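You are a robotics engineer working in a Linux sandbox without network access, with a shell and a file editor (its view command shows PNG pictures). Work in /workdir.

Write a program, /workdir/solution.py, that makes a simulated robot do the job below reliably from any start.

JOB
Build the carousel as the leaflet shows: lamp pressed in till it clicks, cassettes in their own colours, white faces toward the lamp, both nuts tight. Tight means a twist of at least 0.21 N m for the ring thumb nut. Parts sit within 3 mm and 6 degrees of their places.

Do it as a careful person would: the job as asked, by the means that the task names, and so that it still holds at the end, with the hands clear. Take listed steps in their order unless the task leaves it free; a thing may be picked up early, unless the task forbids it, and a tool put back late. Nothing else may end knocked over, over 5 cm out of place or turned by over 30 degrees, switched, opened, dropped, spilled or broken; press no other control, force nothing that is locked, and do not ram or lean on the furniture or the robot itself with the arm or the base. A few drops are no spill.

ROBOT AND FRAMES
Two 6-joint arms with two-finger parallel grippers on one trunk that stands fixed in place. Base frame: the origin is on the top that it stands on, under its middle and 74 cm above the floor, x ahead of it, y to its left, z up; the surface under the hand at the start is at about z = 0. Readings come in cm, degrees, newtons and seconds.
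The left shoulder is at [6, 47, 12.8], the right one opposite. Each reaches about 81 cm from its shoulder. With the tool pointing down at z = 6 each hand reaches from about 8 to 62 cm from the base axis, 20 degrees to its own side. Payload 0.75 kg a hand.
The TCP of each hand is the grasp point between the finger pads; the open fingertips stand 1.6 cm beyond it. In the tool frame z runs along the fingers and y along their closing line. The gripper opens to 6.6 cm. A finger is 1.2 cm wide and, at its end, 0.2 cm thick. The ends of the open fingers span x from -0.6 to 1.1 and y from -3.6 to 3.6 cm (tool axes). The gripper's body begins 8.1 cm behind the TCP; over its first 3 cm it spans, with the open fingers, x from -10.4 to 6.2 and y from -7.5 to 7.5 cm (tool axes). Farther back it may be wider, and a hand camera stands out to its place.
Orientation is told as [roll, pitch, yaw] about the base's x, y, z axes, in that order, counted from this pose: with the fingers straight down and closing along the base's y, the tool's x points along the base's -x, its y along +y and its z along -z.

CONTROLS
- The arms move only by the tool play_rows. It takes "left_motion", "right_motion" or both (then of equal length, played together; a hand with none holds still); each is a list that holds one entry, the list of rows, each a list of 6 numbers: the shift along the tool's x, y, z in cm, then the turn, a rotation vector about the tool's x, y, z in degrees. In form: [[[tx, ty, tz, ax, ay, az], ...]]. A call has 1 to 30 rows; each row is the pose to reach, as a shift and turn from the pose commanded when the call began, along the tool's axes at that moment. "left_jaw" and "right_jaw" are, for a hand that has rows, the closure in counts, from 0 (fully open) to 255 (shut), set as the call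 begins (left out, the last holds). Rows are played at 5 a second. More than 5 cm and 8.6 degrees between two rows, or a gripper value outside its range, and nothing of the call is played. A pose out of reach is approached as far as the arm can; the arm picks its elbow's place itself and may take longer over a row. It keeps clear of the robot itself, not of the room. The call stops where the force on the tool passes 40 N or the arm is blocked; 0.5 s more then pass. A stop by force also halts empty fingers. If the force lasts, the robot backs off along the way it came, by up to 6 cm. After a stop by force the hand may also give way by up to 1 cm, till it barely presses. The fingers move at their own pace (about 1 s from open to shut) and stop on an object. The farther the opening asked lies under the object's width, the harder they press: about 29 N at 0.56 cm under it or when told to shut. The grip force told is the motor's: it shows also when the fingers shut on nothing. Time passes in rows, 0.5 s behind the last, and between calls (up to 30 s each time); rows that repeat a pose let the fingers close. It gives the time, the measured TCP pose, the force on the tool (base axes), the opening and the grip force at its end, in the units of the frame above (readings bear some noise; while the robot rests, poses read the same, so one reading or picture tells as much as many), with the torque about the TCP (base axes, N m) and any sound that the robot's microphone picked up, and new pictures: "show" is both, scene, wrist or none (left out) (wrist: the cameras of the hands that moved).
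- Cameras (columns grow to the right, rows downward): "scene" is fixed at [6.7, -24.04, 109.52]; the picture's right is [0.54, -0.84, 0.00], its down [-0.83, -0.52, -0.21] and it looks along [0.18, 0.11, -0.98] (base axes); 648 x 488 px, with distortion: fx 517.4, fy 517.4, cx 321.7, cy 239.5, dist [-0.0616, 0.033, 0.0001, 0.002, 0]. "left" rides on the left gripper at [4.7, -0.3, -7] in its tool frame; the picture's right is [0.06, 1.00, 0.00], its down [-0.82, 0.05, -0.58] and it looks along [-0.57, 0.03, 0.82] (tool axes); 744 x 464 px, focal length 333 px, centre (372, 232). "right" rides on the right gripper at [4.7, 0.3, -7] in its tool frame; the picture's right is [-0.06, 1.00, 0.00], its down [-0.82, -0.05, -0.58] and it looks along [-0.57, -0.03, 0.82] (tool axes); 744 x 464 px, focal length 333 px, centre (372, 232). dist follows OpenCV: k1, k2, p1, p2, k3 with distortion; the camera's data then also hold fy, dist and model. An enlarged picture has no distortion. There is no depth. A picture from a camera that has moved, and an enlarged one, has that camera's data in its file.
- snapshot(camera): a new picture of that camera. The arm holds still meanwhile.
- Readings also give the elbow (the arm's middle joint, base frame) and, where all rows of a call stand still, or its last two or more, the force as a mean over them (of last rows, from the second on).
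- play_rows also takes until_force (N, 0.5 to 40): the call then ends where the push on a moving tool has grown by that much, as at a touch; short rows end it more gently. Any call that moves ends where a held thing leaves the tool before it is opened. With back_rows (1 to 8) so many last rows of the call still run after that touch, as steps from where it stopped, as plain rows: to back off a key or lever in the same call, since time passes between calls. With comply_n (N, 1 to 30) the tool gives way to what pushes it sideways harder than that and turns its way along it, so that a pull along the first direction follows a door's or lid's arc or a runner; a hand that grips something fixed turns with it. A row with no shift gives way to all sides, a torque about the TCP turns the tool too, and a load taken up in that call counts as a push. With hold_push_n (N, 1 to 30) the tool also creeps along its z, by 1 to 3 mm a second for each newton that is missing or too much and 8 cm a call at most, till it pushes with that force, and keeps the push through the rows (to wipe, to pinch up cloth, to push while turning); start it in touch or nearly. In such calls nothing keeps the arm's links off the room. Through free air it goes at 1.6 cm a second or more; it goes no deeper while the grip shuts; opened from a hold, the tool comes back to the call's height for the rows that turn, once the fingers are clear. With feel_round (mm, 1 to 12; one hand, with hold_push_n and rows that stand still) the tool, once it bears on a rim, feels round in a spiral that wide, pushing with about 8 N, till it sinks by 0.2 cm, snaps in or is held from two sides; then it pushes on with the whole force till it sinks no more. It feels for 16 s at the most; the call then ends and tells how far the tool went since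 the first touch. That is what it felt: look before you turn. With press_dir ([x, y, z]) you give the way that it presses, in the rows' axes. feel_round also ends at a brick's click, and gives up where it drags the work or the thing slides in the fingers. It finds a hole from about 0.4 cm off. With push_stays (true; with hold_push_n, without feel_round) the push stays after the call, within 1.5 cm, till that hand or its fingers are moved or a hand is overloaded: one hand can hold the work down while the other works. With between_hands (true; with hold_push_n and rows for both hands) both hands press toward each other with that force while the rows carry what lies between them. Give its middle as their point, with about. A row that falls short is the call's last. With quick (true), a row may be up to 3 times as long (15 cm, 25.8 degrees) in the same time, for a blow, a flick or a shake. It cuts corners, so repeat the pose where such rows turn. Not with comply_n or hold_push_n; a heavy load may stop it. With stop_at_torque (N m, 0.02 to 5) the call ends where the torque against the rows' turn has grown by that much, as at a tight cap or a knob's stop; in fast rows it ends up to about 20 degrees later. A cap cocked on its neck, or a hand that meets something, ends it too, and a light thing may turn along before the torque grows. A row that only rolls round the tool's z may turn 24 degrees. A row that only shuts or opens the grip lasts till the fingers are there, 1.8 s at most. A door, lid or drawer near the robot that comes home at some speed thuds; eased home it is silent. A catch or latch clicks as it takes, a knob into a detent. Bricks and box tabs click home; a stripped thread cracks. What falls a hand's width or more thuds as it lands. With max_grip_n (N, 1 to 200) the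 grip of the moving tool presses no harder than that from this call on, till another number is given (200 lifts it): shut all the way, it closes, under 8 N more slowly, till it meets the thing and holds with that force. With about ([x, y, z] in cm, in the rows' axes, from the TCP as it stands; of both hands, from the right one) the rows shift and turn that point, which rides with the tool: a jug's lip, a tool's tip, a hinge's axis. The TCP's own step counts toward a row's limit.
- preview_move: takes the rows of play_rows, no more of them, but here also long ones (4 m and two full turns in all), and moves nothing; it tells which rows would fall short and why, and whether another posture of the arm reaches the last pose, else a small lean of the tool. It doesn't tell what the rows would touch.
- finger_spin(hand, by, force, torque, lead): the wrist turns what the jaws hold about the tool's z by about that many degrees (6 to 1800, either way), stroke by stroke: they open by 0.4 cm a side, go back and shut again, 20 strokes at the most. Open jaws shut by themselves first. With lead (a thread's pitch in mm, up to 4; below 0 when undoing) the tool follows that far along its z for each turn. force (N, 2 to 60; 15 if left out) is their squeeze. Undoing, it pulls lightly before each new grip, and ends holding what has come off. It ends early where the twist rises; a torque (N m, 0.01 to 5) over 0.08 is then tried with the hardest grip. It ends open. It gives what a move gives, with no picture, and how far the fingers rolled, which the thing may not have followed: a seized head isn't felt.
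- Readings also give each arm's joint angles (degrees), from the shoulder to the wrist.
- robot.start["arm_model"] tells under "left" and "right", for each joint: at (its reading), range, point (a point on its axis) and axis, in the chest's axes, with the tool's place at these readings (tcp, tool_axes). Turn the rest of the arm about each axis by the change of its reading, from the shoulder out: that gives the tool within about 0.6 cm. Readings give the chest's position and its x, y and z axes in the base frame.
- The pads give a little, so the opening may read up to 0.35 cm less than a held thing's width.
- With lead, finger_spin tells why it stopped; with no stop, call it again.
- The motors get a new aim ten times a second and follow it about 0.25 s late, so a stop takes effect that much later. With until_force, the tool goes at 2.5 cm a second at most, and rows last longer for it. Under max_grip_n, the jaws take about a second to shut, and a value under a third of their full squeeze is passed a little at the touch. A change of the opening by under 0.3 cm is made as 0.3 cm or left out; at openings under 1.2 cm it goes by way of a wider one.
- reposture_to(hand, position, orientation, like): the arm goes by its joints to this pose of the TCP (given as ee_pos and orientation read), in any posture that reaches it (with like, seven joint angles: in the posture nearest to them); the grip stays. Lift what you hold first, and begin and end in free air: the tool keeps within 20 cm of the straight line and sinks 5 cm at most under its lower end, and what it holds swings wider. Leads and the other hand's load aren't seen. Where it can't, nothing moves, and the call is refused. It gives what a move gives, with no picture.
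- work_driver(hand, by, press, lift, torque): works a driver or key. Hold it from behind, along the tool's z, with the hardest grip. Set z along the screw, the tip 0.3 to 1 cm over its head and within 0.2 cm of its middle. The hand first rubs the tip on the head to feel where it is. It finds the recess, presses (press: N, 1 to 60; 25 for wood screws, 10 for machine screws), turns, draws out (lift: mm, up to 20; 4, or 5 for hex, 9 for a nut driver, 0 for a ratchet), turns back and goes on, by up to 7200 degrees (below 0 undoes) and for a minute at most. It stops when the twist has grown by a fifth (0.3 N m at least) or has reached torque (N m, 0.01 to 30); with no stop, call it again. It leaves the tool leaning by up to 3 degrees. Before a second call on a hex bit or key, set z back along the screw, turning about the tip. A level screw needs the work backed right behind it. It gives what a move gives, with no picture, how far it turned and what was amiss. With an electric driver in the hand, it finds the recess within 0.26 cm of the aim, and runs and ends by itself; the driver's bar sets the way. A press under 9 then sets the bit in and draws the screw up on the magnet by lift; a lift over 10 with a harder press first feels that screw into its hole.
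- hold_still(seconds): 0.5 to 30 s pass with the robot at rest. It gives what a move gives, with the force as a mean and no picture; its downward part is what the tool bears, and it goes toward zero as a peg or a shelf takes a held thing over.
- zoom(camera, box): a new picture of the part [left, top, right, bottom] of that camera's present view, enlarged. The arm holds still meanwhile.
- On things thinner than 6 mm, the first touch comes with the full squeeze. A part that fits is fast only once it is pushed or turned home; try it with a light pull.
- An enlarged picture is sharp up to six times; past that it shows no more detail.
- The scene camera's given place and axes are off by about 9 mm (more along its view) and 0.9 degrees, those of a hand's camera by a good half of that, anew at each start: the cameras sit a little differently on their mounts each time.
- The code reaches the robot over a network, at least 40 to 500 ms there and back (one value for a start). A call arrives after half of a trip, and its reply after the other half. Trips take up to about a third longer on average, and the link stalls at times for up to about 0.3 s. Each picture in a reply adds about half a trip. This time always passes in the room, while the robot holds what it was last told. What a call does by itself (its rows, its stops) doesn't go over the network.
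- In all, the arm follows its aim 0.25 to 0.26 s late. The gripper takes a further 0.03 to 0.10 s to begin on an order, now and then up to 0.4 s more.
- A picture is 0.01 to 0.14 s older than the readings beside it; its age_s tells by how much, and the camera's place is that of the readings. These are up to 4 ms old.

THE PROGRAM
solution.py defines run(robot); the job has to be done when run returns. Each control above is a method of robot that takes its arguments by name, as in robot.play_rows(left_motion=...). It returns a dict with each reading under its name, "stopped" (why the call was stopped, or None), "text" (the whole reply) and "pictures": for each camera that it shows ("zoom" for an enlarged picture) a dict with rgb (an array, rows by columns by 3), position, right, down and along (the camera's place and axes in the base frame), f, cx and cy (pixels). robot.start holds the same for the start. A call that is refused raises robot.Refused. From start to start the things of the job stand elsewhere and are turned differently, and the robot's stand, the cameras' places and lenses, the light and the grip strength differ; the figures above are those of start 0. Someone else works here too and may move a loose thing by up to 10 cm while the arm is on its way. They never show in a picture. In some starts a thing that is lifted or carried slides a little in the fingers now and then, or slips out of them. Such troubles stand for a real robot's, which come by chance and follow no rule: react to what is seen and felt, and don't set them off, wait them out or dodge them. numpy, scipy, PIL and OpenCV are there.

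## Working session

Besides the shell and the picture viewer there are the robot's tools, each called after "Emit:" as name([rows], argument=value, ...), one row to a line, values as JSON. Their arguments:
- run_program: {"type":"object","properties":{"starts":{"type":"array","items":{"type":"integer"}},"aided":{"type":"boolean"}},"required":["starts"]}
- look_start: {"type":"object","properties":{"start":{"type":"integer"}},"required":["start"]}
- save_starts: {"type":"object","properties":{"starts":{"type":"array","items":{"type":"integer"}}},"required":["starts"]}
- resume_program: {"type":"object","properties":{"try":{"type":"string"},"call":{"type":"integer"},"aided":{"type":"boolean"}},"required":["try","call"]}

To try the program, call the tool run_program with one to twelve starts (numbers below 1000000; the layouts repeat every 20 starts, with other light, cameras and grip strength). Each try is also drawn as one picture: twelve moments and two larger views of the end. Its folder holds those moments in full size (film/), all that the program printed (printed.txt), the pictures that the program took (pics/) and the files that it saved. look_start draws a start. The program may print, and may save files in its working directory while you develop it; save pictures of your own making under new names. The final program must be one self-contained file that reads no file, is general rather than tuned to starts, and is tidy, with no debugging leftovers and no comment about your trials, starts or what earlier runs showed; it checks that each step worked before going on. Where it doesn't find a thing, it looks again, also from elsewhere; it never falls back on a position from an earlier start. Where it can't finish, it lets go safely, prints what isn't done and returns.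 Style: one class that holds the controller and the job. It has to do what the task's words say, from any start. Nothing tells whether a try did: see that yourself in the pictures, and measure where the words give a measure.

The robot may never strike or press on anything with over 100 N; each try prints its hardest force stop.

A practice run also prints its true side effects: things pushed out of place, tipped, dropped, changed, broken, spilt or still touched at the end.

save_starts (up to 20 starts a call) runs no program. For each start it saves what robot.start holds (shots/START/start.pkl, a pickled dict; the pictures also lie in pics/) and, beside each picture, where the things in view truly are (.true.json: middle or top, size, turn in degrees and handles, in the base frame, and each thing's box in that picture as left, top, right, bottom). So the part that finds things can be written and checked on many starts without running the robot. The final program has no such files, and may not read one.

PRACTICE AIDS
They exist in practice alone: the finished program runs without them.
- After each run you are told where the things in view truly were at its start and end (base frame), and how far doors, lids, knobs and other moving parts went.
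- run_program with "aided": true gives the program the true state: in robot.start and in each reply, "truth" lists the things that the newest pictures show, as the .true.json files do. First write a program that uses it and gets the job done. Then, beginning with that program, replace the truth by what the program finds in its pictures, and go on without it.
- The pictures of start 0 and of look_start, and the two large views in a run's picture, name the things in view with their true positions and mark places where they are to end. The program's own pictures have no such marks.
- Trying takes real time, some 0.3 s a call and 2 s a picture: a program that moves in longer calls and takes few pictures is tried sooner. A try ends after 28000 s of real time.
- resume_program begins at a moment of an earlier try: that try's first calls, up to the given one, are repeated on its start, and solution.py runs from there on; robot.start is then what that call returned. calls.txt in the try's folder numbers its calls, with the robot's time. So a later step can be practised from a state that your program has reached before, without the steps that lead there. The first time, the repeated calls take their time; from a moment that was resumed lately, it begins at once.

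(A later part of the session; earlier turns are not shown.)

```bash
cd /workdir; python3 - <<'E'
import json,glob
for s in range(20):
    d=json.load(open(f'shots/{s}/pics/000_scene.true.json'))
    print('---',s)
    for t in d['things']:
        print('  %-24s'%t['name'],t['centre'],t.get('size'),t.get('yaw'),t.get('tilt'),t.get('foot_top_z'))
E
```

```text
--- 0
  carousel base            [28.3, -21.0, 7.2] [20.2, 20.2, 14.4] 76.0 0 [0.0, 14.4]
  red strip cassette       [30.0, 11.0, 5.5] [3.2, 1.2, 10.0] 65.0 0 [0.5, 10.5]
  orange strip cassette    [44.8, -51.0, 5.5] [3.2, 1.2, 10.0] -90.0 0 [0.5, 10.5]
  yellow strip cassette    [37.0, 10.0, 5.5] [3.2, 1.2, 10.0] -54.0 0 [0.5, 10.5]
  green strip cassette     [44.8, -39.0, 5.5] [3.2, 1.2, 10.0] -90.0 0 [0.5, 10.5]
  teal strip cassette      [48.3, -42.0, 5.5] [3.2, 1.2, 10.0] 88.0 0 [0.5, 10.5]
  blue strip cassette      [24.8, 16.3, 5.5] [3.2, 1.2, 10.0] 7.0 0 [0.5, 10.5]
  purple strip cassette    [44.8, -45.0, 5.5] [3.2, 1.2, 10.0] -90.0 0 [0.5, 10.5]
  brown strip cassette     [30.3, 15.8, 5.5] [3.2, 1.2, 10.0] 98.0 0 [0.5, 10.5]
  filter sleeve            [37.6, 0.5, 6.1] [4.6, 4.6, 11.2] 157.0 0 [0.5, 11.7]
  carousel top ring        [30.5, -54.4, 2.4] [17.6, 17.4, 2.4] 143.0 4 [0.4, 4.4]
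  arc lamp                 [43.5, 0.0, 5.7] [1.9, 1.9, 10.2] -90.0 0 [0.6, 10.8]
  ring thumb nut           [45.3, 13.8, 1.4] [3.1, 3.0, 1.7] 65.0 0 [0.5, 2.2]
  ring thumb nut           [22.2, 9.2, 1.4] [3.1, 3.0, 1.7] 16.0 2 [0.5, 2.3]
  lamp tray                [35.0, 6.0, 1.1] [26.0, 29.0, 2.1] -90.0 0 [0.0, 2.1]
  teal test t-shirt        [50.0, 35.6, 2.8] None None None None
--- 1
  carousel base            [34.0, -20.7, 7.2] [20.2, 20.2, 14.4] -97.0 0 [0.0, 14.4]
  red strip cassette       [25.4, 6.0, 5.5] [3.2, 1.2, 10.0] 31.0 0 [0.5, 10.5]
  orange strip cassette    [48.0, -51.2, 5.5] [3.2, 1.2, 10.0] -72.0 0 [0.5, 10.5]
  yellow strip cassette    [45.2, 14.6, 5.5] [3.2, 1.2, 10.0] 79.0 0 [0.5, 10.5]
  green strip cassette     [47.5, -55.6, 5.6] [3.2, 1.2, 10.0] -32.0 1 [0.6, 10.6]
  teal strip cassette      [48.4, -42.3, 5.5] [3.2, 1.2, 10.0] -88.0 0 [0.5, 10.5]
  blue strip cassette      [33.8, 19.5, 5.0] [3.2, 1.2, 10.0] 176.0 0 [0.0, 10.0]
  purple strip cassette    [44.8, -45.0, 5.5] [3.2, 1.2, 10.0] -90.0 0 [0.5, 10.5]
  brown strip cassette     [36.5, -5.5, 5.5] [3.2, 1.2, 10.0] -171.0 0 [0.5, 10.5]
  filter sleeve            [37.7, 10.9, 6.1] [4.6, 4.6, 11.2] -139.0 0 [0.5, 11.7]
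  carousel top ring        [33.2, -53.5, 2.5] [17.6, 17.4, 2.4] -173.0 0 [1.3, 3.7]
  arc lamp                 [43.3, -0.4, 5.7] [1.9, 1.9, 10.2] -91.0 0 [0.6, 10.8]
  ring thumb nut           [25.6, 15.3, 1.4] [3.1, 3.0, 1.7] 0.0 0 [0.5, 2.2]
  ring thumb nut           [25.7, -2.8, 1.4] [3.1, 3.0, 1.7] -118.0 0 [0.5, 2.2]
  lamp tray                [34.9, 5.7, 1.1] [26.0, 29.0, 2.1] -91.0 0 [0.0, 2.1]
  teal test t-shirt        [50.0, 35.6, 2.8] None None None None
--- 2
  carousel base            [26.1, -25.5, 7.2] [20.2, 20.2, 14.4] -10.0 0 [0.0, 14.4]
  red strip cassette       [22.3, 5.8, 5.5] [3.2, 1.2, 10.0] 73.0 0 [0.5, 10.5]
  orange strip cassette    [44.8, -56.0, 5.5] [3.2, 1.2, 10.0] -90.0 0 [0.5, 10.5]
  yellow strip cassette    [36.9, 7.2, 5.5] [3.2, 1.2, 10.0] -165.0 0 [0.5, 10.5]
  green strip cassette     [44.8, -44.0, 5.5] [3.2, 1.2, 10.0] -90.0 0 [0.5, 10.5]
  teal strip cassette      [44.8, -62.0, 5.5] [3.2, 1.2, 10.0] -90.0 0 [0.5, 10.5]
  blue strip cassette      [35.6, -7.6, 5.5] [3.2, 1.2, 10.0] -105.0 0 [0.5, 10.5]
  purple strip cassette    [47.3, -49.6, 5.5] [3.2, 1.2, 10.0] -81.0 0 [0.5, 10.5]
  brown strip cassette     [29.1, 3.1, 5.5] [3.2, 1.2, 10.0] 42.0 0 [0.5, 10.5]
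  filter sleeve            [22.5, -0.6, 6.1] [4.6, 4.6, 11.2] -8.0 0 [0.5, 11.7]
  carousel top ring        [29.8, -55.6, 2.4] [17.6, 17.4, 2.4] 12.0 5 [0.4, 4.5]
  arc lamp                 [42.8, -4.6, 5.7] [1.9, 1.9, 10.2] -90.0 0 [0.6, 10.8]
  ring thumb nut           [27.2, 8.8, 1.4] [3.1, 3.0, 1.7] -15.0 0 [0.5, 2.2]
  ring thumb nut           [27.6, -8.1, 1.4] [3.1, 3.0, 1.7] 174.0 0 [0.5, 2.2]
  lamp tray                [34.3, 1.3, 1.1] [26.0, 29.0, 2.1] -90.0 0 [0.0, 2.1]
  light carousel leaflet   [61.1, -24.3, 13.3] [42.0, 19.3, 26.5] -91.0 0 [0.0, 26.5]
--- 3
  carousel base            [31.1, -19.2, 7.2] [20.2, 20.2, 14.4] -88.0 0 [0.0, 14.4]
  red strip cassette       [37.7, -3.8, 5.5] [3.2, 1.2, 10.0] -115.0 0 [0.5, 10.5]
  yellow strip cassette    [23.3, 8.9, 5.5] [3.2, 1.2, 10.0] 66.0 0 [0.5, 10.5]
  green strip cassette     [47.9, -42.2, 5.5] [3.2, 1.2, 10.0] 93.0 0 [0.5, 10.5]
  teal strip cassette      [44.8, -57.0, 5.5] [3.2, 1.2, 10.0] -90.0 0 [0.5, 10.5]
  blue strip cassette      [37.1, 8.5, 5.5] [3.2, 1.2, 10.0] 87.0 0 [0.5, 10.5]
  purple strip cassette    [47.5, -55.0, 5.5] [3.2, 1.2, 10.0] 79.0 0 [0.5, 10.5]
  brown strip cassette     [27.7, 0.5, 5.5] [3.2, 1.2, 10.0] -76.0 0 [0.5, 10.5]
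  filter sleeve            [42.2, 11.8, 6.1] [4.6, 4.6, 11.2] -93.0 0 [0.5, 11.7]
  carousel top ring        [29.9, -53.5, 2.4] [17.6, 17.4, 2.4] -14.0 5 [0.2, 4.7]
  arc lamp                 [41.6, 0.8, 5.7] [1.9, 1.9, 10.2] -93.0 0 [0.6, 10.8]
  ring thumb nut           [23.7, 17.5, 1.4] [3.1, 3.0, 1.7] -2.0 0 [0.5, 2.2]
  ring thumb nut           [28.2, 14.7, 1.4] [3.1, 3.0, 1.7] 9.0 0 [0.5, 2.2]
  lamp tray                [33.5, 7.3, 1.1] [26.0, 29.0, 2.1] -93.0 0 [0.0, 2.1]
  light carousel leaflet   [62.0, -21.0, 13.3] [42.0, 19.3, 26.5] -90.0 0 [0.0, 26.5]
  teal test t-shirt        [50.0, 35.6, 2.8] None None None None
--- 4
  carousel base            [36.6, -20.7, 7.2] [20.2, 20.2, 14.4] -172.0 0 [0.0, 14.4]
  red strip cassette       [37.5, 10.7, 5.5] [3.2, 1.2, 10.0] 117.0 0 [0.5, 10.5]
  orange strip cassette    [44.8, -51.0, 5.5] [3.2, 1.2, 10.0] -90.0 0 [0.5, 10.5]
  yellow strip cassette    [24.2, 17.4, 5.5] [3.2, 1.2, 10.0] -168.0 0 [0.5, 10.5]
  green strip cassette     [47.9, -44.3, 5.5] [3.2, 1.2, 10.0] 95.0 0 [0.5, 10.5]
  teal strip cassette      [44.8, -57.0, 5.5] [3.2, 1.2, 10.0] -90.0 0 [0.5, 10.5]
  blue strip cassette      [28.7, 17.2, 5.5] [3.2, 1.2, 10.0] 81.0 0 [0.5, 10.5]
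  purple strip cassette    [44.8, -45.0, 5.5] [3.2, 1.2, 10.0] -90.0 0 [0.5, 10.5]
  brown strip cassette     [25.1, 4.3, 5.5] [3.2, 1.2, 10.0] 39.0 0 [0.5, 10.5]
  filter sleeve            [44.2, 11.7, 6.1] [4.6, 4.6, 11.2] -90.0 0 [0.5, 11.7]
  carousel top ring        [30.5, -48.0, 2.5] [17.6, 17.4, 2.4] -90.0 0 [1.3, 3.7]
  arc lamp                 [44.2, 0.7, 5.7] [1.9, 1.9, 10.2] -90.0 0 [0.6, 10.8]
  ring thumb nut           [30.7, 8.9, 1.4] [3.1, 3.0, 1.7] 171.0 0 [0.5, 2.2]
  ring thumb nut           [26.0, -1.7, 1.4] [3.1, 3.0, 1.7] 134.0 0 [0.5, 2.2]
  lamp tray                [35.7, 6.7, 1.1] [26.0, 29.0, 2.1] -90.0 0 [0.0, 2.1]
  black dosing tube        [53.2, -63.1, 0.3] None None None None
--- 5
  carousel base            [27.6, -21.6, 7.2] [20.2, 20.2, 14.4] -83.0 0 [0.0, 14.4]
  red strip cassette       [36.4, 1.5, 5.5] [3.2, 1.2, 10.0] -35.0 0 [0.5, 10.5]
  orange strip cassette    [44.8, -51.0, 5.5] [3.2, 1.2, 10.0] -90.0 0 [0.5, 10.5]
  yellow strip cassette    [38.6, -4.6, 5.5] [3.2, 1.2, 10.0] -103.0 0 [0.5, 10.5]
  green strip cassette     [44.8, -39.0, 5.5] [3.2, 1.2, 10.0] -90.0 0 [0.5, 10.5]
  teal strip cassette      [44.8, -57.0, 5.5] [3.2, 1.2, 10.0] -90.0 0 [0.5, 10.5]
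  blue strip cassette      [28.9, 7.6, 5.5] [3.2, 1.2, 10.0] -86.0 0 [0.5, 10.5]
  purple strip cassette    [44.8, -45.0, 5.5] [3.2, 1.2, 10.0] -90.0 0 [0.5, 10.5]
  brown strip cassette     [24.8, 17.2, 5.5] [3.2, 1.2, 10.0] -157.0 0 [0.5, 10.5]
  filter sleeve            [42.3, 11.4, 6.1] [4.6, 4.6, 11.2] -88.0 0 [0.5, 11.7]
  carousel top ring        [31.3, -59.4, 2.2] [17.6, 17.4, 2.4] -161.0 4 [0.3, 4.1]
  arc lamp                 [42.7, 0.4, 5.7] [1.9, 1.9, 10.2] -88.0 0 [0.6, 10.8]
  ring thumb nut           [33.7, 13.3, 1.4] [3.1, 3.0, 1.7] 49.0 0 [0.5, 2.2]
  ring thumb nut           [23.9, 6.8, 1.4] [3.1, 3.0, 1.7] -121.0 0 [0.5, 2.2]
  lamp tray                [34.0, 6.1, 1.1] [26.0, 29.0, 2.1] -88.0 0 [0.0, 2.1]
  light carousel leaflet   [62.8, -17.2, 13.3] [42.0, 19.3, 26.5] -89.0 0 [0.0, 26.5]
--- 6
  carousel base            [32.0, -21.6, 7.2] [20.2, 20.2, 14.4] -86.0 0 [0.0, 14.4]
  red strip cassette       [33.1, 15.3, 5.5] [3.2, 1.2, 10.0] 72.0 0 [0.5, 10.5]
  orange strip cassette    [44.8, -51.0, 5.5] [3.2, 1.2, 10.0] -90.0 0 [0.5, 10.5]
  yellow strip cassette    [28.2, 9.7, 5.5] [3.2, 1.2, 10.0] -123.0 0 [0.5, 10.5]
  green strip cassette     [47.2, -40.8, 5.5] [3.2, 1.2, 10.0] -112.0 0 [0.5, 10.5]
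  teal strip cassette      [44.8, -57.0, 5.5] [3.2, 1.2, 10.0] -90.0 0 [0.5, 10.5]
  blue strip cassette      [36.6, -2.0, 5.5] [3.2, 1.2, 10.0] -78.0 0 [0.5, 10.5]
  purple strip cassette    [49.2, -33.8, 5.0] [3.2, 1.2, 10.0] 160.0 0 [0.0, 10.0]
  brown strip cassette     [33.5, 1.9, 5.5] [3.2, 1.2, 10.0] 170.0 0 [0.5, 10.5]
  filter sleeve            [43.8, 13.1, 6.1] [4.6, 4.6, 11.2] 173.0 0 [0.5, 11.7]
  carousel top ring        [33.4, -60.7, 2.3] [17.6, 17.4, 2.4] 3.0 2 [0.8, 3.8]
  arc lamp                 [40.9, -1.4, 5.7] [1.9, 1.9, 10.2] -90.0 0 [0.6, 10.8]
  ring thumb nut           [35.3, 6.4, 1.4] [3.1, 3.0, 1.7] 110.0 0 [0.5, 2.2]
  ring thumb nut           [24.9, 4.0, 1.4] [3.1, 3.0, 1.7] -12.0 0 [0.5, 2.2]
  lamp tray                [32.4, 4.6, 1.1] [26.0, 29.0, 2.1] -90.0 0 [0.0, 2.1]
  light carousel leaflet   [62.0, -21.0, 13.3] [42.0, 19.3, 26.5] -90.0 0 [0.0, 26.5]
--- 7
  carousel base            [22.3, -20.5, 7.2] [20.2, 20.2, 14.4] -10.0 0 [0.0, 14.4]
  red strip cassette       [36.8, -2.6, 5.5] [3.2, 1.2, 10.0] 95.0 0 [0.5, 10.5]
  orange strip cassette    [44.8, -51.0, 5.5] [3.2, 1.2, 10.0] -90.0 0 [0.5, 10.5]
  yellow strip cassette    [28.9, 16.4, 5.5] [3.2, 1.2, 10.0] 173.0 0 [0.5, 10.5]
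  green strip cassette     [44.8, -39.0, 5.5] [3.2, 1.2, 10.0] -90.0 0 [0.5, 10.5]
  teal strip cassette      [44.8, -57.0, 5.5] [3.2, 1.2, 10.0] -90.0 0 [0.5, 10.5]
  blue strip cassette      [38.7, 15.9, 5.5] [3.2, 1.2, 10.0] 141.0 0 [0.5, 10.5]
  purple strip cassette    [44.8, -45.0, 5.5] [3.2, 1.2, 10.0] -90.0 0 [0.5, 10.5]
  brown strip cassette     [23.7, 16.4, 5.5] [3.2, 1.2, 10.0] -85.0 0 [0.5, 10.5]
  filter sleeve            [39.8, 6.6, 6.1] [4.6, 4.6, 11.2] -163.0 0 [0.5, 11.7]
  carousel top ring        [33.5, -44.8, 2.2] [17.6, 17.4, 2.4] 87.0 3 [0.3, 4.0]
  arc lamp                 [43.5, 0.0, 5.7] [1.9, 1.9, 10.2] -90.0 0 [0.6, 10.8]
  ring thumb nut           [29.9, -2.5, 1.4] [3.1, 3.0, 1.7] -172.0 0 [0.5, 2.2]
  ring thumb nut           [22.8, 6.2, 1.4] [3.1, 3.0, 1.7] -13.0 0 [0.5, 2.2]
  lamp tray                [35.0, 6.0, 1.1] [26.0, 29.0, 2.1] -90.0 0 [0.0, 2.1]
  light carousel leaflet   [61.2, -18.6, 13.3] [42.0, 19.3, 26.5] -90.0 0 [0.0, 26.5]
--- 8
  carousel base            [31.8, -21.1, 7.2] [20.2, 20.2, 14.4] -92.0 0 [0.0, 14.4]
  red strip cassette       [24.5, 15.6, 5.5] [3.2, 1.2, 10.0] 64.0 0 [0.5, 10.5]
  orange strip cassette    [44.8, -51.0, 5.5] [3.2, 1.2, 10.0] -90.0 0 [0.5, 10.5]
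  yellow strip cassette    [34.9, 16.7, 5.5] [3.2, 1.2, 10.0] -47.0 0 [0.5, 10.5]
  green strip cassette     [44.8, -39.0, 5.5] [3.2, 1.2, 10.0] -90.0 0 [0.5, 10.5]
  teal strip cassette      [44.8, -57.0, 5.5] [3.2, 1.2, 10.0] -90.0 0 [0.5, 10.5]
  blue strip cassette      [39.2, -3.0, 5.5] [3.2, 1.2, 10.0] 179.0 0 [0.5, 10.5]
  purple strip cassette    [44.8, -45.0, 5.5] [3.2, 1.2, 10.0] -90.0 0 [0.5, 10.5]
  brown strip cassette     [27.7, -4.4, 5.5] [3.2, 1.2, 10.0] 42.0 0 [0.5, 10.5]
  filter sleeve            [23.7, 7.5, 6.1] [4.6, 4.6, 11.2] 79.0 0 [0.5, 11.7]
  carousel top ring        [32.3, -56.5, 2.5] [17.6, 17.4, 2.4] -91.0 1 [1.0, 3.9]
  arc lamp                 [43.5, 0.0, 5.7] [1.9, 1.9, 10.2] -90.0 0 [0.6, 10.8]
  ring thumb nut           [39.1, 1.0, 1.4] [3.1, 3.0, 1.7] -73.0 0 [0.5, 2.2]
  ring thumb nut           [36.3, 9.5, 1.4] [3.1, 3.0, 1.7] -104.0 0 [0.5, 2.2]
  lamp tray                [35.0, 6.0, 1.1] [26.0, 29.0, 2.1] -90.0 0 [0.0, 2.1]
  light carousel leaflet   [61.6, -20.3, 13.3] [42.0, 19.3, 26.5] -88.0 0 [0.0, 26.5]
--- 9
  carousel base            [30.4, -21.2, 7.2] [20.2, 20.2, 14.4] -91.0 0 [0.0, 14.4]
  red strip cassette       [47.8, 12.4, 5.5] [3.2, 1.2, 10.0] -68.0 0 [0.5, 10.5]
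  orange strip cassette    [47.4, -58.2, 5.5] [3.2, 1.2, 10.0] 87.0 0 [0.5, 10.5]
  yellow strip cassette    [36.4, 15.6, 5.5] [3.2, 1.2, 10.0] -33.0 0 [0.5, 10.5]
  green strip cassette     [47.8, -45.7, 5.5] [3.2, 1.2, 10.0] 81.0 0 [0.5, 10.5]
  teal strip cassette      [47.4, -50.4, 5.5] [3.2, 1.2, 10.0] -110.0 0 [0.5, 10.5]
  blue strip cassette      [31.1, 17.2, 5.5] [3.2, 1.2, 10.0] -107.0 0 [0.5, 10.5]
  purple strip cassette    [47.4, -41.9, 5.5] [3.2, 1.2, 10.0] -176.0 0 [0.5, 10.5]
  brown strip cassette     [37.3, 6.7, 5.5] [3.2, 1.2, 10.0] 65.0 0 [0.5, 10.5]
  filter sleeve            [42.3, 16.1, 6.1] [4.6, 4.6, 11.2] 18.0 0 [0.5, 11.7]
  carousel top ring        [32.0, -43.9, 2.4] [17.6, 17.4, 2.4] -80.0 5 [0.2, 4.6]
  arc lamp                 [44.4, 0.5, 5.7] [1.9, 1.9, 10.2] -90.0 0 [0.6, 10.8]
  ring thumb nut           [25.7, -0.9, 1.4] [3.1, 3.0, 1.7] 33.0 0 [0.5, 2.2]
  ring thumb nut           [26.5, 6.1, 1.4] [3.1, 3.0, 1.7] 111.0 0 [0.5, 2.2]
  lamp tray                [35.9, 6.5, 1.1] [26.0, 29.0, 2.1] -90.0 0 [0.0, 2.1]
  light carousel leaflet   [62.6, -20.7, 13.3] [42.0, 19.3, 26.5] -91.0 0 [0.0, 26.5]
--- 10
  carousel base            [29.6, -20.5, 7.2] [20.2, 20.2, 14.4] -99.0 0 [0.0, 14.4]
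  red strip cassette       [37.7, 0.6, 5.5] [3.2, 1.2, 10.0] -60.0 0 [0.5, 10.5]
  orange strip cassette    [44.8, -51.0, 5.5] [3.2, 1.2, 10.0] -90.0 0 [0.5, 10.5]
  yellow strip cassette    [47.0, 16.4, 5.5] [3.2, 1.2, 10.0] -97.0 0 [0.5, 10.5]
  green strip cassette     [44.8, -39.0, 5.5] [3.2, 1.2, 10.0] -90.0 0 [0.5, 10.5]
  teal strip cassette      [44.8, -57.0, 5.5] [3.2, 1.2, 10.0] -90.0 0 [0.5, 10.5]
  blue strip cassette      [25.7, -2.3, 5.5] [3.2, 1.2, 10.0] -171.0 0 [0.5, 10.5]
  purple strip cassette    [44.8, -45.0, 5.5] [3.2, 1.2, 10.0] -90.0 0 [0.5, 10.5]
  brown strip cassette     [29.5, 4.9, 5.5] [3.2, 1.2, 10.0] 30.0 0 [0.5, 10.5]
  filter sleeve            [38.4, 8.4, 6.1] [4.6, 4.6, 11.2] -138.0 0 [0.5, 11.7]
  carousel top ring        [30.9, -51.8, 2.3] [17.6, 17.4, 2.4] -62.0 4 [0.3, 4.4]
  arc lamp                 [43.9, 0.0, 5.7] [1.9, 1.9, 10.2] -92.0 0 [0.6, 10.8]
  ring thumb nut           [26.3, 9.8, 1.4] [3.1, 3.0, 1.7] 73.0 2 [0.5, 2.3]
  ring thumb nut           [26.0, 16.2, 1.4] [3.1, 3.0, 1.7] 71.0 0 [0.5, 2.2]
  lamp tray                [35.5, 6.2, 1.1] [26.0, 29.0, 2.1] -92.0 0 [0.0, 2.1]
  teal test t-shirt        [50.0, 35.6, 2.8] None None None None
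--- 11
  carousel base            [27.4, -21.0, 7.2] [20.2, 20.2, 14.4] 94.0 0 [0.0, 14.4]
  red strip cassette       [36.7, 4.5, 5.5] [3.2, 1.2, 10.0] 112.0 0 [0.5, 10.5]
  orange strip cassette    [44.8, -51.0, 5.5] [3.2, 1.2, 10.0] -90.0 0 [0.5, 10.5]
  yellow strip cassette    [29.6, 15.3, 5.5] [3.2, 1.2, 10.0] 82.0 0 [0.5, 10.5]
  green strip cassette     [47.7, -40.6, 5.5] [3.2, 1.2, 10.0] -93.0 0 [0.5, 10.5]
  teal strip cassette      [46.2, -59.7, 5.5] [3.2, 1.2, 10.0] 6.0 0 [0.5, 10.5]
  blue strip cassette      [24.1, 8.8, 5.5] [3.2, 1.2, 10.0] -111.0 0 [0.5, 10.5]
  purple strip cassette    [44.8, -45.0, 5.5] [3.2, 1.2, 10.0] -90.0 0 [0.5, 10.5]
  brown strip cassette     [26.1, 18.1, 5.5] [3.2, 1.2, 10.0] 114.0 0 [0.5, 10.5]
  filter sleeve            [36.7, 16.6, 6.1] [4.6, 4.6, 11.2] -174.0 0 [0.5, 11.7]
  carousel top ring        [32.3, -46.3, 2.5] [17.6, 17.4, 2.4] -100.0 0 [1.3, 3.7]
  arc lamp                 [40.9, 1.0, 5.7] [1.9, 1.9, 10.2] -96.0 0 [0.6, 10.8]
  ring thumb nut           [23.5, 13.9, 1.4] [3.1, 3.0, 1.7] -96.0 0 [0.5, 2.2]
  ring thumb nut           [37.8, 9.9, 1.4] [3.1, 3.0, 1.7] -150.0 0 [0.5, 2.2]
  lamp tray                [33.1, 7.8, 1.1] [26.0, 29.0, 2.1] -96.0 0 [0.0, 2.1]
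  black dosing tube        [53.2, -63.1, 0.3] None None None None
--- 12
  carousel base            [34.9, -21.5, 7.2] [20.2, 20.2, 14.4] 77.0 0 [0.0, 14.4]
  red strip cassette       [36.4, 7.5, 5.5] [3.2, 1.2, 10.0] -173.0 0 [0.5, 10.5]
  orange strip cassette    [26.9, -41.5, 5.5] [3.2, 1.2, 10.0] -19.0 0 [0.5, 10.5]
  yellow strip cassette    [38.8, 16.8, 5.5] [3.2, 1.2, 10.0] 78.0 0 [0.5, 10.5]
  green strip cassette     [44.8, -39.0, 5.5] [3.2, 1.2, 10.0] -90.0 0 [0.5, 10.5]
  teal strip cassette      [44.8, -57.0, 5.5] [3.2, 1.2, 10.0] -90.0 0 [0.5, 10.5]
  blue strip cassette      [31.9, 15.4, 5.5] [3.2, 1.2, 10.0] -94.0 0 [0.5, 10.5]
  purple strip cassette    [44.8, -45.0, 5.5] [3.2, 1.2, 10.0] -90.0 0 [0.5, 10.5]
  brown strip cassette     [37.7, -6.0, 5.5] [3.2, 1.2, 10.0] 179.0 0 [0.5, 10.5]
  filter sleeve            [37.4, 0.9, 6.1] [4.6, 4.6, 11.2] -5.0 0 [0.5, 11.7]
  carousel top ring        [30.8, -59.4, 2.4] [17.6, 17.4, 2.4] 67.0 3 [0.7, 4.1]
  arc lamp                 [41.8, -0.3, 5.7] [1.9, 1.9, 10.2] -94.0 0 [0.6, 10.8]
  ring thumb nut           [25.5, 18.0, 1.4] [3.1, 3.0, 1.7] -141.0 2 [0.5, 2.3]
  ring thumb nut           [26.3, 12.3, 1.4] [3.1, 3.0, 1.7] -28.0 0 [0.5, 2.2]
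  lamp tray                [33.7, 6.2, 1.1] [26.0, 29.0, 2.1] -94.0 0 [0.0, 2.1]
  teal test t-shirt        [50.0, 35.6, 2.8] None None None None
--- 13
  carousel base            [30.2, -26.1, 7.2] [20.2, 20.2, 14.4] -95.0 0 [0.0, 14.4]
  red strip cassette       [34.9, 6.7, 5.5] [3.2, 1.2, 10.0] -146.0 0 [0.5, 10.5]
  orange strip cassette    [44.8, -56.0, 5.5] [3.2, 1.2, 10.0] -90.0 0 [0.5, 10.5]
  yellow strip cassette    [25.4, -8.8, 5.5] [3.2, 1.2, 10.0] 16.0 0 [0.5, 10.5]
  green strip cassette     [26.3, -43.6, 5.5] [3.2, 1.2, 10.0] -138.0 0 [0.5, 10.5]
  teal strip cassette      [44.8, -62.0, 5.5] [3.2, 1.2, 10.0] -90.0 0 [0.5, 10.5]
  blue strip cassette      [38.8, 11.2, 5.5] [3.2, 1.2, 10.0] -4.0 0 [0.5, 10.5]
  purple strip cassette    [44.8, -50.0, 5.5] [3.2, 1.2, 10.0] -90.0 0 [0.5, 10.5]
  brown strip cassette     [24.3, 11.4, 5.5] [3.2, 1.2, 10.0] 173.0 0 [0.5, 10.5]
  filter sleeve            [37.7, -2.2, 6.1] [4.6, 4.6, 11.2] -159.0 0 [0.5, 11.7]
  carousel top ring        [29.3, -61.0, 2.2] [17.6, 17.4, 2.4] 89.0 3 [0.3, 4.1]
  arc lamp                 [43.5, -5.0, 5.7] [1.9, 1.9, 10.2] -90.0 0 [0.6, 10.8]
  ring thumb nut           [45.8, 11.3, 1.4] [3.1, 3.0, 1.7] -82.0 0 [0.5, 2.2]
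  ring thumb nut           [23.6, -1.5, 1.4] [3.1, 3.0, 1.7] -25.0 0 [0.5, 2.2]
  lamp tray                [35.0, 1.0, 1.1] [26.0, 29.0, 2.1] -90.0 0 [0.0, 2.1]
  light carousel leaflet   [62.1, -25.1, 13.3] [42.0, 19.3, 26.5] -91.0 0 [0.0, 26.5]
--- 14
  carousel base            [39.1, -15.6, 7.2] [20.2, 20.2, 14.4] -97.0 0 [0.0, 14.4]
  red strip cassette       [39.0, 1.3, 5.5] [3.2, 1.2, 10.0] 109.0 0 [0.5, 10.5]
  orange strip cassette    [44.8, -46.0, 5.5] [3.2, 1.2, 10.0] -90.0 0 [0.5, 10.5]
  yellow strip cassette    [28.6, 21.7, 5.5] [3.2, 1.2, 10.0] -136.0 0 [0.5, 10.5]
  green strip cassette     [44.8, -34.0, 5.5] [3.2, 1.2, 10.0] -90.0 0 [0.5, 10.5]
  teal strip cassette      [44.8, -52.0, 5.5] [3.2, 1.2, 10.0] -90.0 0 [0.5, 10.5]
  blue strip cassette      [38.6, 22.0, 5.5] [3.2, 1.2, 10.0] 168.0 0 [0.5, 10.5]
  purple strip cassette    [47.7, -39.4, 5.5] [3.2, 1.2, 10.0] -62.0 0 [0.5, 10.5]
  brown strip cassette     [37.4, 14.6, 5.5] [3.2, 1.2, 10.0] -104.0 0 [0.5, 10.5]
  filter sleeve            [26.1, 6.5, 6.1] [4.6, 4.6, 11.2] 70.0 0 [0.5, 11.7]
  carousel top ring        [29.0, -40.7, 2.2] [17.6, 17.4, 2.4] 21.0 3 [0.5, 3.8]
  arc lamp                 [44.4, 5.4, 5.7] [1.9, 1.9, 10.2] -87.0 0 [0.6, 10.8]
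  ring thumb nut           [46.5, 21.9, 1.4] [3.1, 3.0, 1.7] 83.0 0 [0.5, 2.2]
  ring thumb nut           [37.4, 7.9, 1.4] [3.1, 3.0, 1.7] 81.0 0 [0.5, 2.2]
  lamp tray                [35.6, 11.0, 1.1] [26.0, 29.0, 2.1] -87.0 0 [0.0, 2.1]
  teal test t-shirt        [50.0, 40.6, 2.8] None None None None
--- 15
  carousel base            [30.1, -21.1, 7.2] [20.2, 20.2, 14.4] -91.0 0 [0.0, 14.4]
  red strip cassette       [23.5, -5.0, 5.5] [3.2, 1.2, 10.0] -141.0 0 [0.5, 10.5]
  orange strip cassette    [47.9, -57.4, 5.5] [3.2, 1.2, 10.0] 103.0 0 [0.5, 10.5]
  yellow strip cassette    [38.1, -4.2, 5.5] [3.2, 1.2, 10.0] -63.0 0 [0.5, 10.5]
  green strip cassette     [47.8, -43.0, 5.5] [3.2, 1.2, 10.0] 72.0 0 [0.5, 10.5]
  teal strip cassette      [44.8, -57.0, 5.5] [3.2, 1.2, 10.0] -90.0 0 [0.5, 10.5]
  blue strip cassette      [30.0, -5.6, 5.5] [3.2, 1.2, 10.0] -2.0 0 [0.5, 10.5]
  purple strip cassette    [48.1, -48.9, 5.5] [3.2, 1.2, 10.0] 100.0 0 [0.5, 10.5]
  brown strip cassette     [21.8, 5.9, 5.5] [3.2, 1.2, 10.0] -98.0 0 [0.5, 10.5]
  filter sleeve            [40.8, 16.3, 6.1] [4.6, 4.6, 11.2] 108.0 0 [0.5, 11.7]
  carousel top ring        [30.4, -45.8, 2.4] [17.6, 17.4, 2.4] 168.0 5 [0.3, 4.6]
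  arc lamp                 [43.5, 0.0, 5.7] [1.9, 1.9, 10.2] -90.0 0 [0.6, 10.8]
  ring thumb nut           [36.7, 2.0, 1.4] [3.1, 3.0, 1.7] 77.0 0 [0.5, 2.2]
  ring thumb nut           [28.9, 10.8, 1.4] [3.1, 3.0, 1.7] 19.0 0 [0.5, 2.2]
  lamp tray                [35.0, 6.0, 1.1] [26.0, 29.0, 2.1] -90.0 0 [0.0, 2.1]
  light carousel leaflet   [62.1, -15.2, 13.3] [42.0, 19.3, 26.5] -87.0 0 [0.0, 26.5]
--- 16
  carousel base            [26.5, -20.3, 7.2] [20.2, 20.2, 14.4] 96.0 0 [0.0, 14.4]
  red strip cassette       [28.9, -4.7, 5.5] [3.2, 1.2, 10.0] 119.0 0 [0.5, 10.5]
  orange strip cassette    [44.8, -51.0, 5.5] [3.2, 1.2, 10.0] -90.0 0 [0.5, 10.5]
  yellow strip cassette    [23.6, -4.2, 5.5] [3.2, 1.2, 10.0] -32.0 0 [0.5, 10.5]
  green strip cassette     [44.8, -39.0, 5.5] [3.2, 1.2, 10.0] -90.0 0 [0.5, 10.5]
  teal strip cassette      [48.2, -58.6, 5.5] [3.2, 1.2, 10.0] -96.0 0 [0.5, 10.5]
  blue strip cassette      [37.2, -1.4, 5.5] [3.2, 1.2, 10.0] -154.0 0 [0.5, 10.5]
  purple strip cassette    [44.8, -45.0, 5.5] [3.2, 1.2, 10.0] -90.0 0 [0.5, 10.5]
  brown strip cassette     [37.7, 8.9, 5.5] [3.2, 1.2, 10.0] 89.0 0 [0.5, 10.5]
  filter sleeve            [45.6, 15.2, 6.1] [4.6, 4.6, 11.2] 149.0 0 [0.5, 11.7]
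  carousel top ring        [28.7, -56.4, 2.5] [17.6, 17.4, 2.4] 32.0 1 [1.1, 3.8]
  arc lamp                 [43.5, 0.0, 5.7] [1.9, 1.9, 10.2] -90.0 0 [0.6, 10.8]
  ring thumb nut           [28.5, 14.1, 1.4] [3.1, 3.0, 1.7] 86.0 0 [0.5, 2.2]
  ring thumb nut           [22.8, 4.5, 1.4] [3.1, 3.0, 1.7] -52.0 0 [0.5, 2.2]
  lamp tray                [35.0, 6.0, 1.1] [26.0, 29.0, 2.1] -90.0 0 [0.0, 2.1]
  light carousel leaflet   [63.0, -19.3, 13.3] [42.0, 19.3, 26.5] -89.0 0 [0.0, 26.5]
--- 17
  carousel base            [22.2, -17.8, 7.2] [20.2, 20.2, 14.4] 93.0 0 [0.0, 14.4]
  red strip cassette       [32.5, 2.0, 5.5] [3.2, 1.2, 10.0] -90.0 0 [0.5, 10.5]
  orange strip cassette    [46.5, -47.5, 5.5] [3.2, 1.2, 10.0] 95.0 0 [0.5, 10.5]
  yellow strip cassette    [37.7, 0.4, 5.5] [3.2, 1.2, 10.0] 138.0 0 [0.5, 10.5]
  green strip cassette     [44.8, -34.0, 5.5] [3.2, 1.2, 10.0] -90.0 0 [0.5, 10.5]
  teal strip cassette      [44.8, -52.0, 5.5] [3.2, 1.2, 10.0] -90.0 0 [0.5, 10.5]
  blue strip cassette      [28.8, 0.4, 5.5] [3.2, 1.2, 10.0] -26.0 0 [0.5, 10.5]
  purple strip cassette    [44.8, -40.0, 5.5] [3.2, 1.2, 10.0] -90.0 0 [0.5, 10.5]
  brown strip cassette     [38.2, 10.6, 5.5] [3.2, 1.2, 10.0] -166.0 0 [0.5, 10.5]
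  filter sleeve            [39.2, 18.8, 6.1] [4.6, 4.6, 11.2] -32.0 0 [0.5, 11.7]
  carousel top ring        [30.5, -43.0, 2.5] [17.6, 17.4, 2.4] -90.0 0 [1.3, 3.7]
  arc lamp                 [43.5, 5.0, 5.7] [1.9, 1.9, 10.2] -90.0 0 [0.6, 10.8]
  ring thumb nut           [18.0, 23.6, 0.9] [3.1, 3.0, 1.7] 65.0 0 [0.0, 1.7]
  ring thumb nut           [22.3, 16.3, 1.4] [3.1, 3.0, 1.7] -25.0 2 [0.5, 2.3]
  lamp tray                [35.0, 11.0, 1.1] [26.0, 29.0, 2.1] -90.0 0 [0.0, 2.1]
  light carousel leaflet   [62.5, -15.1, 13.3] [42.0, 19.3, 26.5] -93.0 0 [0.0, 26.5]
--- 18
  carousel base            [26.3, -27.7, 7.2] [20.2, 20.2, 14.4] -1.0 0 [0.0, 14.4]
  red strip cassette       [29.3, 7.6, 5.5] [3.2, 1.2, 10.0] 59.0 0 [0.5, 10.5]
  orange strip cassette    [44.8, -56.0, 5.5] [3.2, 1.2, 10.0] -90.0 0 [0.5, 10.5]
  yellow strip cassette    [20.3, 2.7, 5.0] [3.2, 1.2, 10.0] -91.0 0 [0.0, 10.0]
  green strip cassette     [44.8, -44.0, 5.5] [3.2, 1.2, 10.0] -90.0 0 [0.5, 10.5]
  teal strip cassette      [50.3, -43.0, 5.0] [3.2, 1.2, 10.0] 87.0 0 [0.0, 10.0]
  blue strip cassette      [30.2, 12.4, 5.5] [3.2, 1.2, 10.0] -51.0 0 [0.5, 10.5]
  purple strip cassette    [48.1, -51.6, 5.5] [3.2, 1.2, 10.0] 99.0 0 [0.5, 10.5]
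  brown strip cassette     [36.4, -7.2, 5.5] [3.2, 1.2, 10.0] 52.0 0 [0.5, 10.5]
  filter sleeve            [38.0, 8.1, 6.1] [4.6, 4.6, 11.2] -40.0 0 [0.5, 11.7]
  carousel top ring        [30.7, -58.9, 2.3] [17.6, 17.4, 2.4] 75.0 4 [0.3, 4.4]
  arc lamp                 [43.9, -4.5, 5.7] [1.9, 1.9, 10.2] -92.0 0 [0.6, 10.8]
  ring thumb nut           [26.2, 2.8, 1.4] [3.1, 3.0, 1.7] -116.0 0 [0.5, 2.2]
  ring thumb nut           [26.9, -5.7, 1.4] [3.1, 3.0, 1.7] -58.0 0 [0.5, 2.2]
  lamp tray                [35.6, 1.9, 1.1] [26.0, 29.0, 2.1] -92.0 0 [0.0, 2.1]
  light carousel leaflet   [62.0, -26.0, 13.3] [42.0, 19.3, 26.5] -90.0 0 [0.0, 26.5]
--- 19
  carousel base            [29.3, -21.0, 7.2] [20.2, 20.2, 14.4] 101.0 0 [0.0, 14.4]
  red strip cassette       [38.1, -2.2, 5.5] [3.2, 1.2, 10.0] -168.0 0 [0.5, 10.5]
  orange strip cassette    [50.2, -63.0, 1.5] [3.2, 1.2, 10.0] 36.0 98 [0.0, 2.9]
  yellow strip cassette    [29.8, 15.8, 5.5] [3.2, 1.2, 10.0] -11.0 0 [0.5, 10.5]
  green strip cassette     [44.8, -39.0, 5.5] [3.2, 1.2, 10.0] -90.0 0 [0.5, 10.5]
  teal strip cassette      [48.0, -46.5, 5.5] [3.2, 1.2, 10.0] -103.0 0 [0.5, 10.5]
  blue strip cassette      [36.2, 2.3, 5.5] [3.2, 1.2, 10.0] 121.0 0 [0.5, 10.5]
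  purple strip cassette    [44.8, -45.0, 5.5] [3.2, 1.2, 10.0] -90.0 0 [0.5, 10.5]
  brown strip cassette     [23.4, 16.0, 5.5] [3.2, 1.2, 10.0] 175.0 0 [0.5, 10.5]
  filter sleeve            [40.1, 14.1, 6.1] [4.6, 4.6, 11.2] 57.0 0 [0.5, 11.7]
  carousel top ring        [28.7, -51.1, 2.2] [17.6, 17.4, 2.4] -14.0 3 [0.5, 3.9]
  arc lamp                 [43.5, 0.0, 5.7] [1.9, 1.9, 10.2] -90.0 0 [0.6, 10.8]
  ring thumb nut           [23.2, 10.0, 1.4] [3.1, 3.0, 1.7] -169.0 0 [0.5, 2.2]
  ring thumb nut           [26.8, 4.3, 1.4] [3.1, 3.0, 1.7] -33.0 0 [0.5, 2.2]
  lamp tray                [35.0, 6.0, 1.1] [26.0, 29.0, 2.1] -90.0 0 [0.0, 2.1]
  light carousel leaflet   [61.2, -18.8, 13.3] [42.0, 19.3, 26.5] -91.0 0 [0.0, 26.5]
```

```bash
cd /workdir; python3 - <<'E'
import pickle
d=pickle.load(open('shots/0/start.pkl','rb'))
for k,v in d.items():
    if k!='pictures': print(k,v)
for k,v in d['pictures'].items():
    print(k,{a:(b if a!='rgb' else b.shape) for a,b in v.items()})
E
```

```text
stopped None
text clock: 0.0
left_ee_pos: [37.03, 19.56, 22.34]
left_orientation: [0.4, 0.5, 0.0]
left_ft_force: [0.6, -0.2, 0.6]
left_torque: [0.0, 0.01, 0.02]
left_width: 6.61
left_gripper_force: 0.1
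left_joint angles: [41.5, 11.2, 0.0, 76.4, 0.0, 93.1, 41.4]
left_elbow: [14.71, 39.31, 41.1]
right_ee_pos: [31.75, -15.74, 26.82]
right_orientation: [-0.6, 0.4, 0.0]
right_ft_force: [0.3, 0.2, 0.2]
right_torque: [0.03, 0.0, 0.04]
right_width: 6.61
right_gripper_force: 0.0
right_joint angles: [50.5, 10.4, 0.0, 68.9, -0.1, 101.5, 50.5]
right_elbow: [13.2, -38.3, 41.21]
chest position: [0.0, 0.01, 12.8]
chest axes: [[1.0, 0.0, 0.0], [0.0, 1.0, 0.0], [0.0, 0.0, 1.0]]
clock 0.0
left_ee_pos [37.03, 19.56, 22.34]
left_orientation [0.4, 0.5, 0.0]
left_ft_force [0.6, -0.2, 0.6]
left_torque [0.0, 0.01, 0.02]
left_width 6.61
left_gripper_force 0.1
left_joint angles [41.5, 11.2, 0.0, 76.4, 0.0, 93.1, 41.4]
left_elbow [14.71, 39.31, 41.1]
right_ee_pos [31.75, -15.74, 26.82]
right_orientation [-0.6, 0.4, 0.0]
right_ft_force [0.3, 0.2, 0.2]
right_torque [0.03, 0.0, 0.04]
right_width 6.61
right_gripper_force 0.0
right_joint angles [50.5, 10.4, 0.0, 68.9, -0.1, 101.5, 50.5]
right_elbow [13.2, -38.3, 41.21]
chest position [0.0, 0.01, 12.8]
chest axes [[1.0, 0.0, 0.0], [0.0, 1.0, 0.0], [0.0, 0.0, 1.0]]
arm_model {'left': {'at': [41.49, 11.21, 0.0, 76.4, 0.01, 93.06, 41.42], 'range': [[-175.0, 175.0], [-104.0, 70.0], [0.0, 0.0], [2.0, 178.0], [-175.0, 175.0], [-105.0, 126.0], [-175.0, 175.0]], 'point': [[6.0, 47.0, -4.8], [6.0, 47.0, 0.0], [6.0, 47.0, 0.0], [14.75, 39.27, 28.27], [29.72, 26.03, 29.11], [37.2, 19.41, 29.52], [37.11, 19.49, 19.05]], 'axis': [[0.0, 0.0, -1.0], [0.6624, 0.7491, 0.0], [0.0, 0.0, 0.0], [0.6624, 0.7491, 0.0], [-0.7485, 0.6619, -0.0417], [0.6625, 0.7491, -0.0002], [0.009, -0.0076, 0.9999]], 'slides': [False, False, False, False, False, False, False], 'tcp': [37.03, 19.56, 9.55], 'tool_axes': [[-1.0, 0.0004, 0.0082], [0.0004, 1.0, 0.0076], [-0.0082, 0.0076, -0.9999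]]}, 'right': {'at': [50.54, 10.44, 0.0, 68.86, -0.06, 101.46, 50.46], 'range': [[-175.0, 175.0], [-104.0, 70.0], [0.0, 0.0], [2.0, 178.0], [-175.0, 175.0], [-105.0, 126.0], [-175.0, 175.0]], 'point': [[6.0, -47.0, -4.8], [6.0, -47.0, 0.0], [6.0, -47.0, 0.0], [13.18, -38.28, 28.43], [25.67, -23.11, 32.14], [31.91, -15.52, 33.99], [31.83, -15.63, 23.52]], 'axis': [[0.0, 0.0, 1.0], [-0.7721, 0.6355, 0.0], [0.0, 0.0, 0.0], [-0.7721, 0.6355, 0.0], [0.6244, 0.7587, 0.1856], [-0.772, 0.6356, -0.001], [-0.0077, -0.0109, -0.9999]], 'slides': [False, False, False, False, False, False, False], 'tcp': [31.76, -15.74, 14.02], 'tool_axes': [[-1.0, -0.0005, 0.0069], [-0.0005, 0.9999, -0.0109], [-0.0069, -0.0109, -0.9999]]}}
scene {'position': array([  6.7 , -24.04, 109.52]), 'right': array([ 0.5356, -0.8445,  0.    ]), 'down': array([-0.8252, -0.5234, -0.2125]), 'along': array([ 0.1794,  0.1138, -0.9772]), 'f': 517.4, 'cx': 321.7, 'cy': 239.5, 'fy': 517.4, 'dist': array([-0.0616,  0.033 ,  0.0001,  0.002 ,  0.    ]), 'model': 'radial', 'age_s': 0.087, 'rgb': (488, 648, 3)}
right {'position': array([ 27.1 , -15.35,  33.77]), 'right': array([ 0.0599,  0.9982, -0.0117]), 'down': array([ 0.8213, -0.0426,  0.5689]), 'along': array([ 0.5673, -0.0436, -0.8223]), 'f': 333.4, 'cx': 372.0, 'cy': 232.0, 'age_s': 0.041, 'rgb': (464, 744, 3)}
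left {'position': array([32.31, 19.21, 29.42]), 'right': array([-0.0587,  0.9982,  0.0076]), 'down': array([0.822 , 0.0439, 0.5679]), 'along': array([ 0.5665,  0.0396, -0.8231]), 'f': 333.4, 'cx': 372.0, 'cy': 232.0, 'age_s': 0.028, 'rgb': (464, 744, 3)}
```

```bash
cd /workdir; cat > solution.py <<'E'
import numpy as np
from PIL import Image
def run(robot):
    def sv(r,n):
        for k,p in r['pictures'].items():
            print(n,k,{a:(b if a!='rgb' else b.shape) for a,b in p.items()})
    for n,box in enumerate([[360,0,610,185],[370,0,500,100],[470,40,600,140],[370,70,500,170],[450,100,580,200],[310,200,430,320],[190,90,360,260],[440,210,590,400]]):
        r=robot.zoom(camera='scene',box=box); sv(r,n)
    print(r['text'])
    print(r.keys())
    for n,box in enumerate([[180,240,550,464],[190,0,440,170]]):
        r=robot.zoom(camera='right',box=box); sv(r,n)
    print([m for m in dir(robot) if not m.startswith('_')])
E
```

```text
(no output)
```

Emit:
run_program(starts=[0])

```text
start 0: the program ran to its end; ended at 2 s after 10 calls; force stops 0; side effects: none; picture: runs/002_start0/film.png
truly, at the start (base frame, cm): carousel base middle [28.3, -21.0, 7.2], turned 76.0 degrees; red strip cassette middle [30.0, 11.0, 5.5], turned 65.0 degrees; orange strip cassette middle [44.8, -51.0, 5.5], turned -90.0 degrees; yellow strip cassette middle [37.0, 10.0, 5.5], turned -54.0 degrees; green strip cassette middle [44.8, -39.0, 5.5], turned -90.0 degrees; teal strip cassette middle [48.3, -42.0, 5.5], turned 88.0 degrees; blue strip cassette middle [24.8, 16.3, 5.5], turned 7.0 degrees; purple strip cassette middle [44.8, -45.0, 5.5], turned -90.0 degrees; brown strip cassette middle [30.3, 15.8, 5.5], turned 98.0 degrees; filter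 sleeve middle [37.6, 0.5, 6.1], turned 157.0 degrees; carousel top ring middle [30.5, -54.4, 2.4], turned 143.0 degrees; arc lamp middle [43.5, 0.0, 5.7], turned -90.0 degrees; ring thumb nut middle [45.3, 13.8, 1.4], turned 65.0 degrees; ring thumb nut middle [22.2, 9.2, 1.4], turned 16.0 degrees; lamp tray middle [35.0, 6.0, 1.1], turned -90.0 degrees; teal test t-shirt middle [50.0, 35.6, 2.8], its own corners (two of the hem, then the upper outer ends) [[56.3, 33.8, 0.2], [53.4, 42.5, 0.2], [50.4, 45.2, 0.1], [54.4, 27.4, 0.1]], the middle of its top edge [40.0, 37.7, 0.2], 20% lying open
truly, at the end (base frame, cm): carousel base middle [28.3, -21.0, 7.2], turned 76.0 degrees; red strip cassette middle [30.0, 11.0, 5.5], turned 65.0 degrees; orange strip cassette middle [44.8, -51.0, 5.5], turned -90.0 degrees; yellow strip cassette middle [37.0, 10.0, 5.5], turned -54.0 degrees; green strip cassette middle [44.8, -39.0, 5.5], turned -90.0 degrees; teal strip cassette middle [48.3, -42.0, 5.5], turned 88.0 degrees; blue strip cassette middle [24.8, 16.3, 5.5], turned 7.0 degrees; purple strip cassette middle [44.8, -45.0, 5.5], turned -90.0 degrees; brown strip cassette middle [30.3, 15.8, 5.5], turned 98.0 degrees; filter sleeve middle [37.6, 0.5, 6.1], turned 157.0 degrees; carousel top ring middle [30.5, -54.4, 2.4], turned 143.0 degrees; arc lamp middle [43.5, 0.0, 5.7], turned -90.0 degrees; ring thumb nut middle [45.3, 13.8, 1.4], turned 65.0 degrees; ring thumb nut middle [22.2, 9.2, 1.4], turned 16.0 degrees; lamp tray middle [35.0, 6.0, 1.1], turned -90.0 degrees; teal test t-shirt middle [50.0, 35.6, 2.8], its own corners (two of the hem, then the upper outer ends) [[56.3, 33.8, 0.2], [53.4, 42.5, 0.2], [50.4, 45.2, 0.1], [54.4, 27.4, 0.1]], the middle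 of its top edge [40.0, 37.7, 0.2], 20% lying open
4.04, 109.52]), 'right': array([ 0.5356, -0.8445,  0.    ]), 'down': array([-0.8252, -0.5234, -0.2125]), 'along': array([ 0.1794,  0.1138, -0.9772]), 'f': 2443.7, 'cx': -217.5, 'cy': 1149.3, 'age_s': 0.109, 'rgb': (488, 648, 3)}
2 zoom {'position': array([  6.7 , -24.04, 109.52]), 'right': array([ 0.5356, -0.8445,  0.    ]), 'down': array([-0.8252, -0.5234, -0.2125]), 'along': array([ 0.1794,  0.1138, -0.9772]), 'f': 2443.7, 'cx': -696.9, 'cy': 960.4, 'age_s': 0.098, 'rgb': (488, 648, 3)}
3 zoom {'position': array([  6.7 , -24.04, 109.52]), 'right': array([ 0.5356, -0.8445,  0.    ]), 'down': array([-0.8252, -0.5234, -0.2125]), 'along': array([ 0.1794,  0.1138, -0.9772]), 'f': 2476.1, 'cx': -222.6, 'cy': 820.4, 'age_s': 0.068, 'rgb': (488, 648, 3)}
4 zoom {'position': array([  6.7 , -24.04, 109.52]), 'right': array([ 0.5356, -0.8445,  0.    ]), 'down': array([-0.8252, -0.5234, -0.2125]), 'along': array([ 0.1794,  0.1138, -0.9772]), 'f': 2472.0, 'cx': -609.0, 'cy': 676.7, 'age_s': 0.067, 'rgb': (488, 648, 3)}
5 zoom {'position': array([  6.7 , -24.04, 109.52]), 'right': array([ 0.5356, -0.8445,  0.    ]), 'down': array([-0.8252, -0.5234, -0.2125]), 'along': array([ 0.1794,  0.1138, -0.9772]), 'f': 2095.8, 'cx': 127.8, 'cy': 160.3, 'age_s': 0.066, 'rgb': (488, 648, 3)}
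6 zoom {'position': array([  6.7 , -24.04, 109.52]), 'right': array([ 0.5356, -0.8445,  0.    ]), 'down': array([-0.8252, -0.5234, -0.2125]), 'along': array([ 0.1794,  0.1138, -0.9772]), 'f': 1470.8, 'cx': 458.6, 'cy': 429.0, 'age_s': 0.103, 'rgb': (488, 648, 3)}
7 zoom {'position': array([  6.7 , -24.04, 109.52]), 'right': array([ 0.5356, -0.8445,  0.    ]), 'down': array([-0.8252, -0.5234, -0.2125]), 'along': array([ 0.1794,  0.1138, -0.9772]), 'f': 1306.8, 'cx': -169.6, 'cy': 75.4, 'age_s': 0.092, 'rgb': (488, 648, 3)}
2.53 times; it has an f, cx and cy of its own
dict_keys(['stopped', 'text', '2.53 times; it has an f, cx and cy of its own', 'pictures'])
0 zoom {'position': array([ 27.1 , -15.35,  33.79]), 'right': array([ 0.0599,  0.9982, -0.0113]), 'down': array([ 0.8213, -0.0428,  0.5688]), 'along': array([ 0.5672, -0.0433, -0.8224]), 'f': 670.5, 'cx': 386.1, 'cy': -2.5, 'age_s': 0.026, 'rgb': (464, 744, 3)}
1 zoom {'position': array([ 27.1 , -15.35,  33.79]), 'right': array([ 0.0599,  0.9982, -0.0113]), 'down': array([ 0.8213, -0.0428,  0.5688]), 'along': array([ 0.5672, -0.0433, -0.8224]), 'f': 910.1, 'cx': 527.6, 'cy': 633.2, 'age_s': 0.025, 'rgb': (464, 744, 3)}
['Refused', 'start']
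```

```bash
cd /workdir; ls -R runs/002_start0; cat runs/002_start0/calls.txt
```

```text
runs/002_start0:
calls.txt
film
film.png
pics
printed.txt
solution.py

runs/002_start0/film:
00_0s.png
01_0s.png
02_0s.png
03_0s.png
04_0s.png
05_0s.png
06_2s.png
07_2s.png
08_2s.png
09_2s.png
10_2s.png
11_2s.png

runs/002_start0/pics:
000_left.json
000_left.png
000_right.json
000_right.png
000_scene.json
000_scene.png
001_zoom.json
001_zoom.png
002_zoom.json
002_zoom.png
003_zoom.json
003_zoom.png
004_zoom.json
004_zoom.png
005_zoom.json
005_zoom.png
006_zoom.json
006_zoom.png
007_zoom.json
007_zoom.png
008_zoom.json
008_zoom.png
009_zoom.json
009_zoom.png
010_zoom.json
010_zoom.png
1 0.1 s zoom
2 0.3 s zoom
3 0.5 s zoom
4 0.7 s zoom
5 0.8 s zoom
6 1.1 s zoom
7 1.2 s zoom
8 1.4 s zoom
9 1.6 s zoom
10 1.8 s zoom
```

View /workdir/runs/002_start0/film.png

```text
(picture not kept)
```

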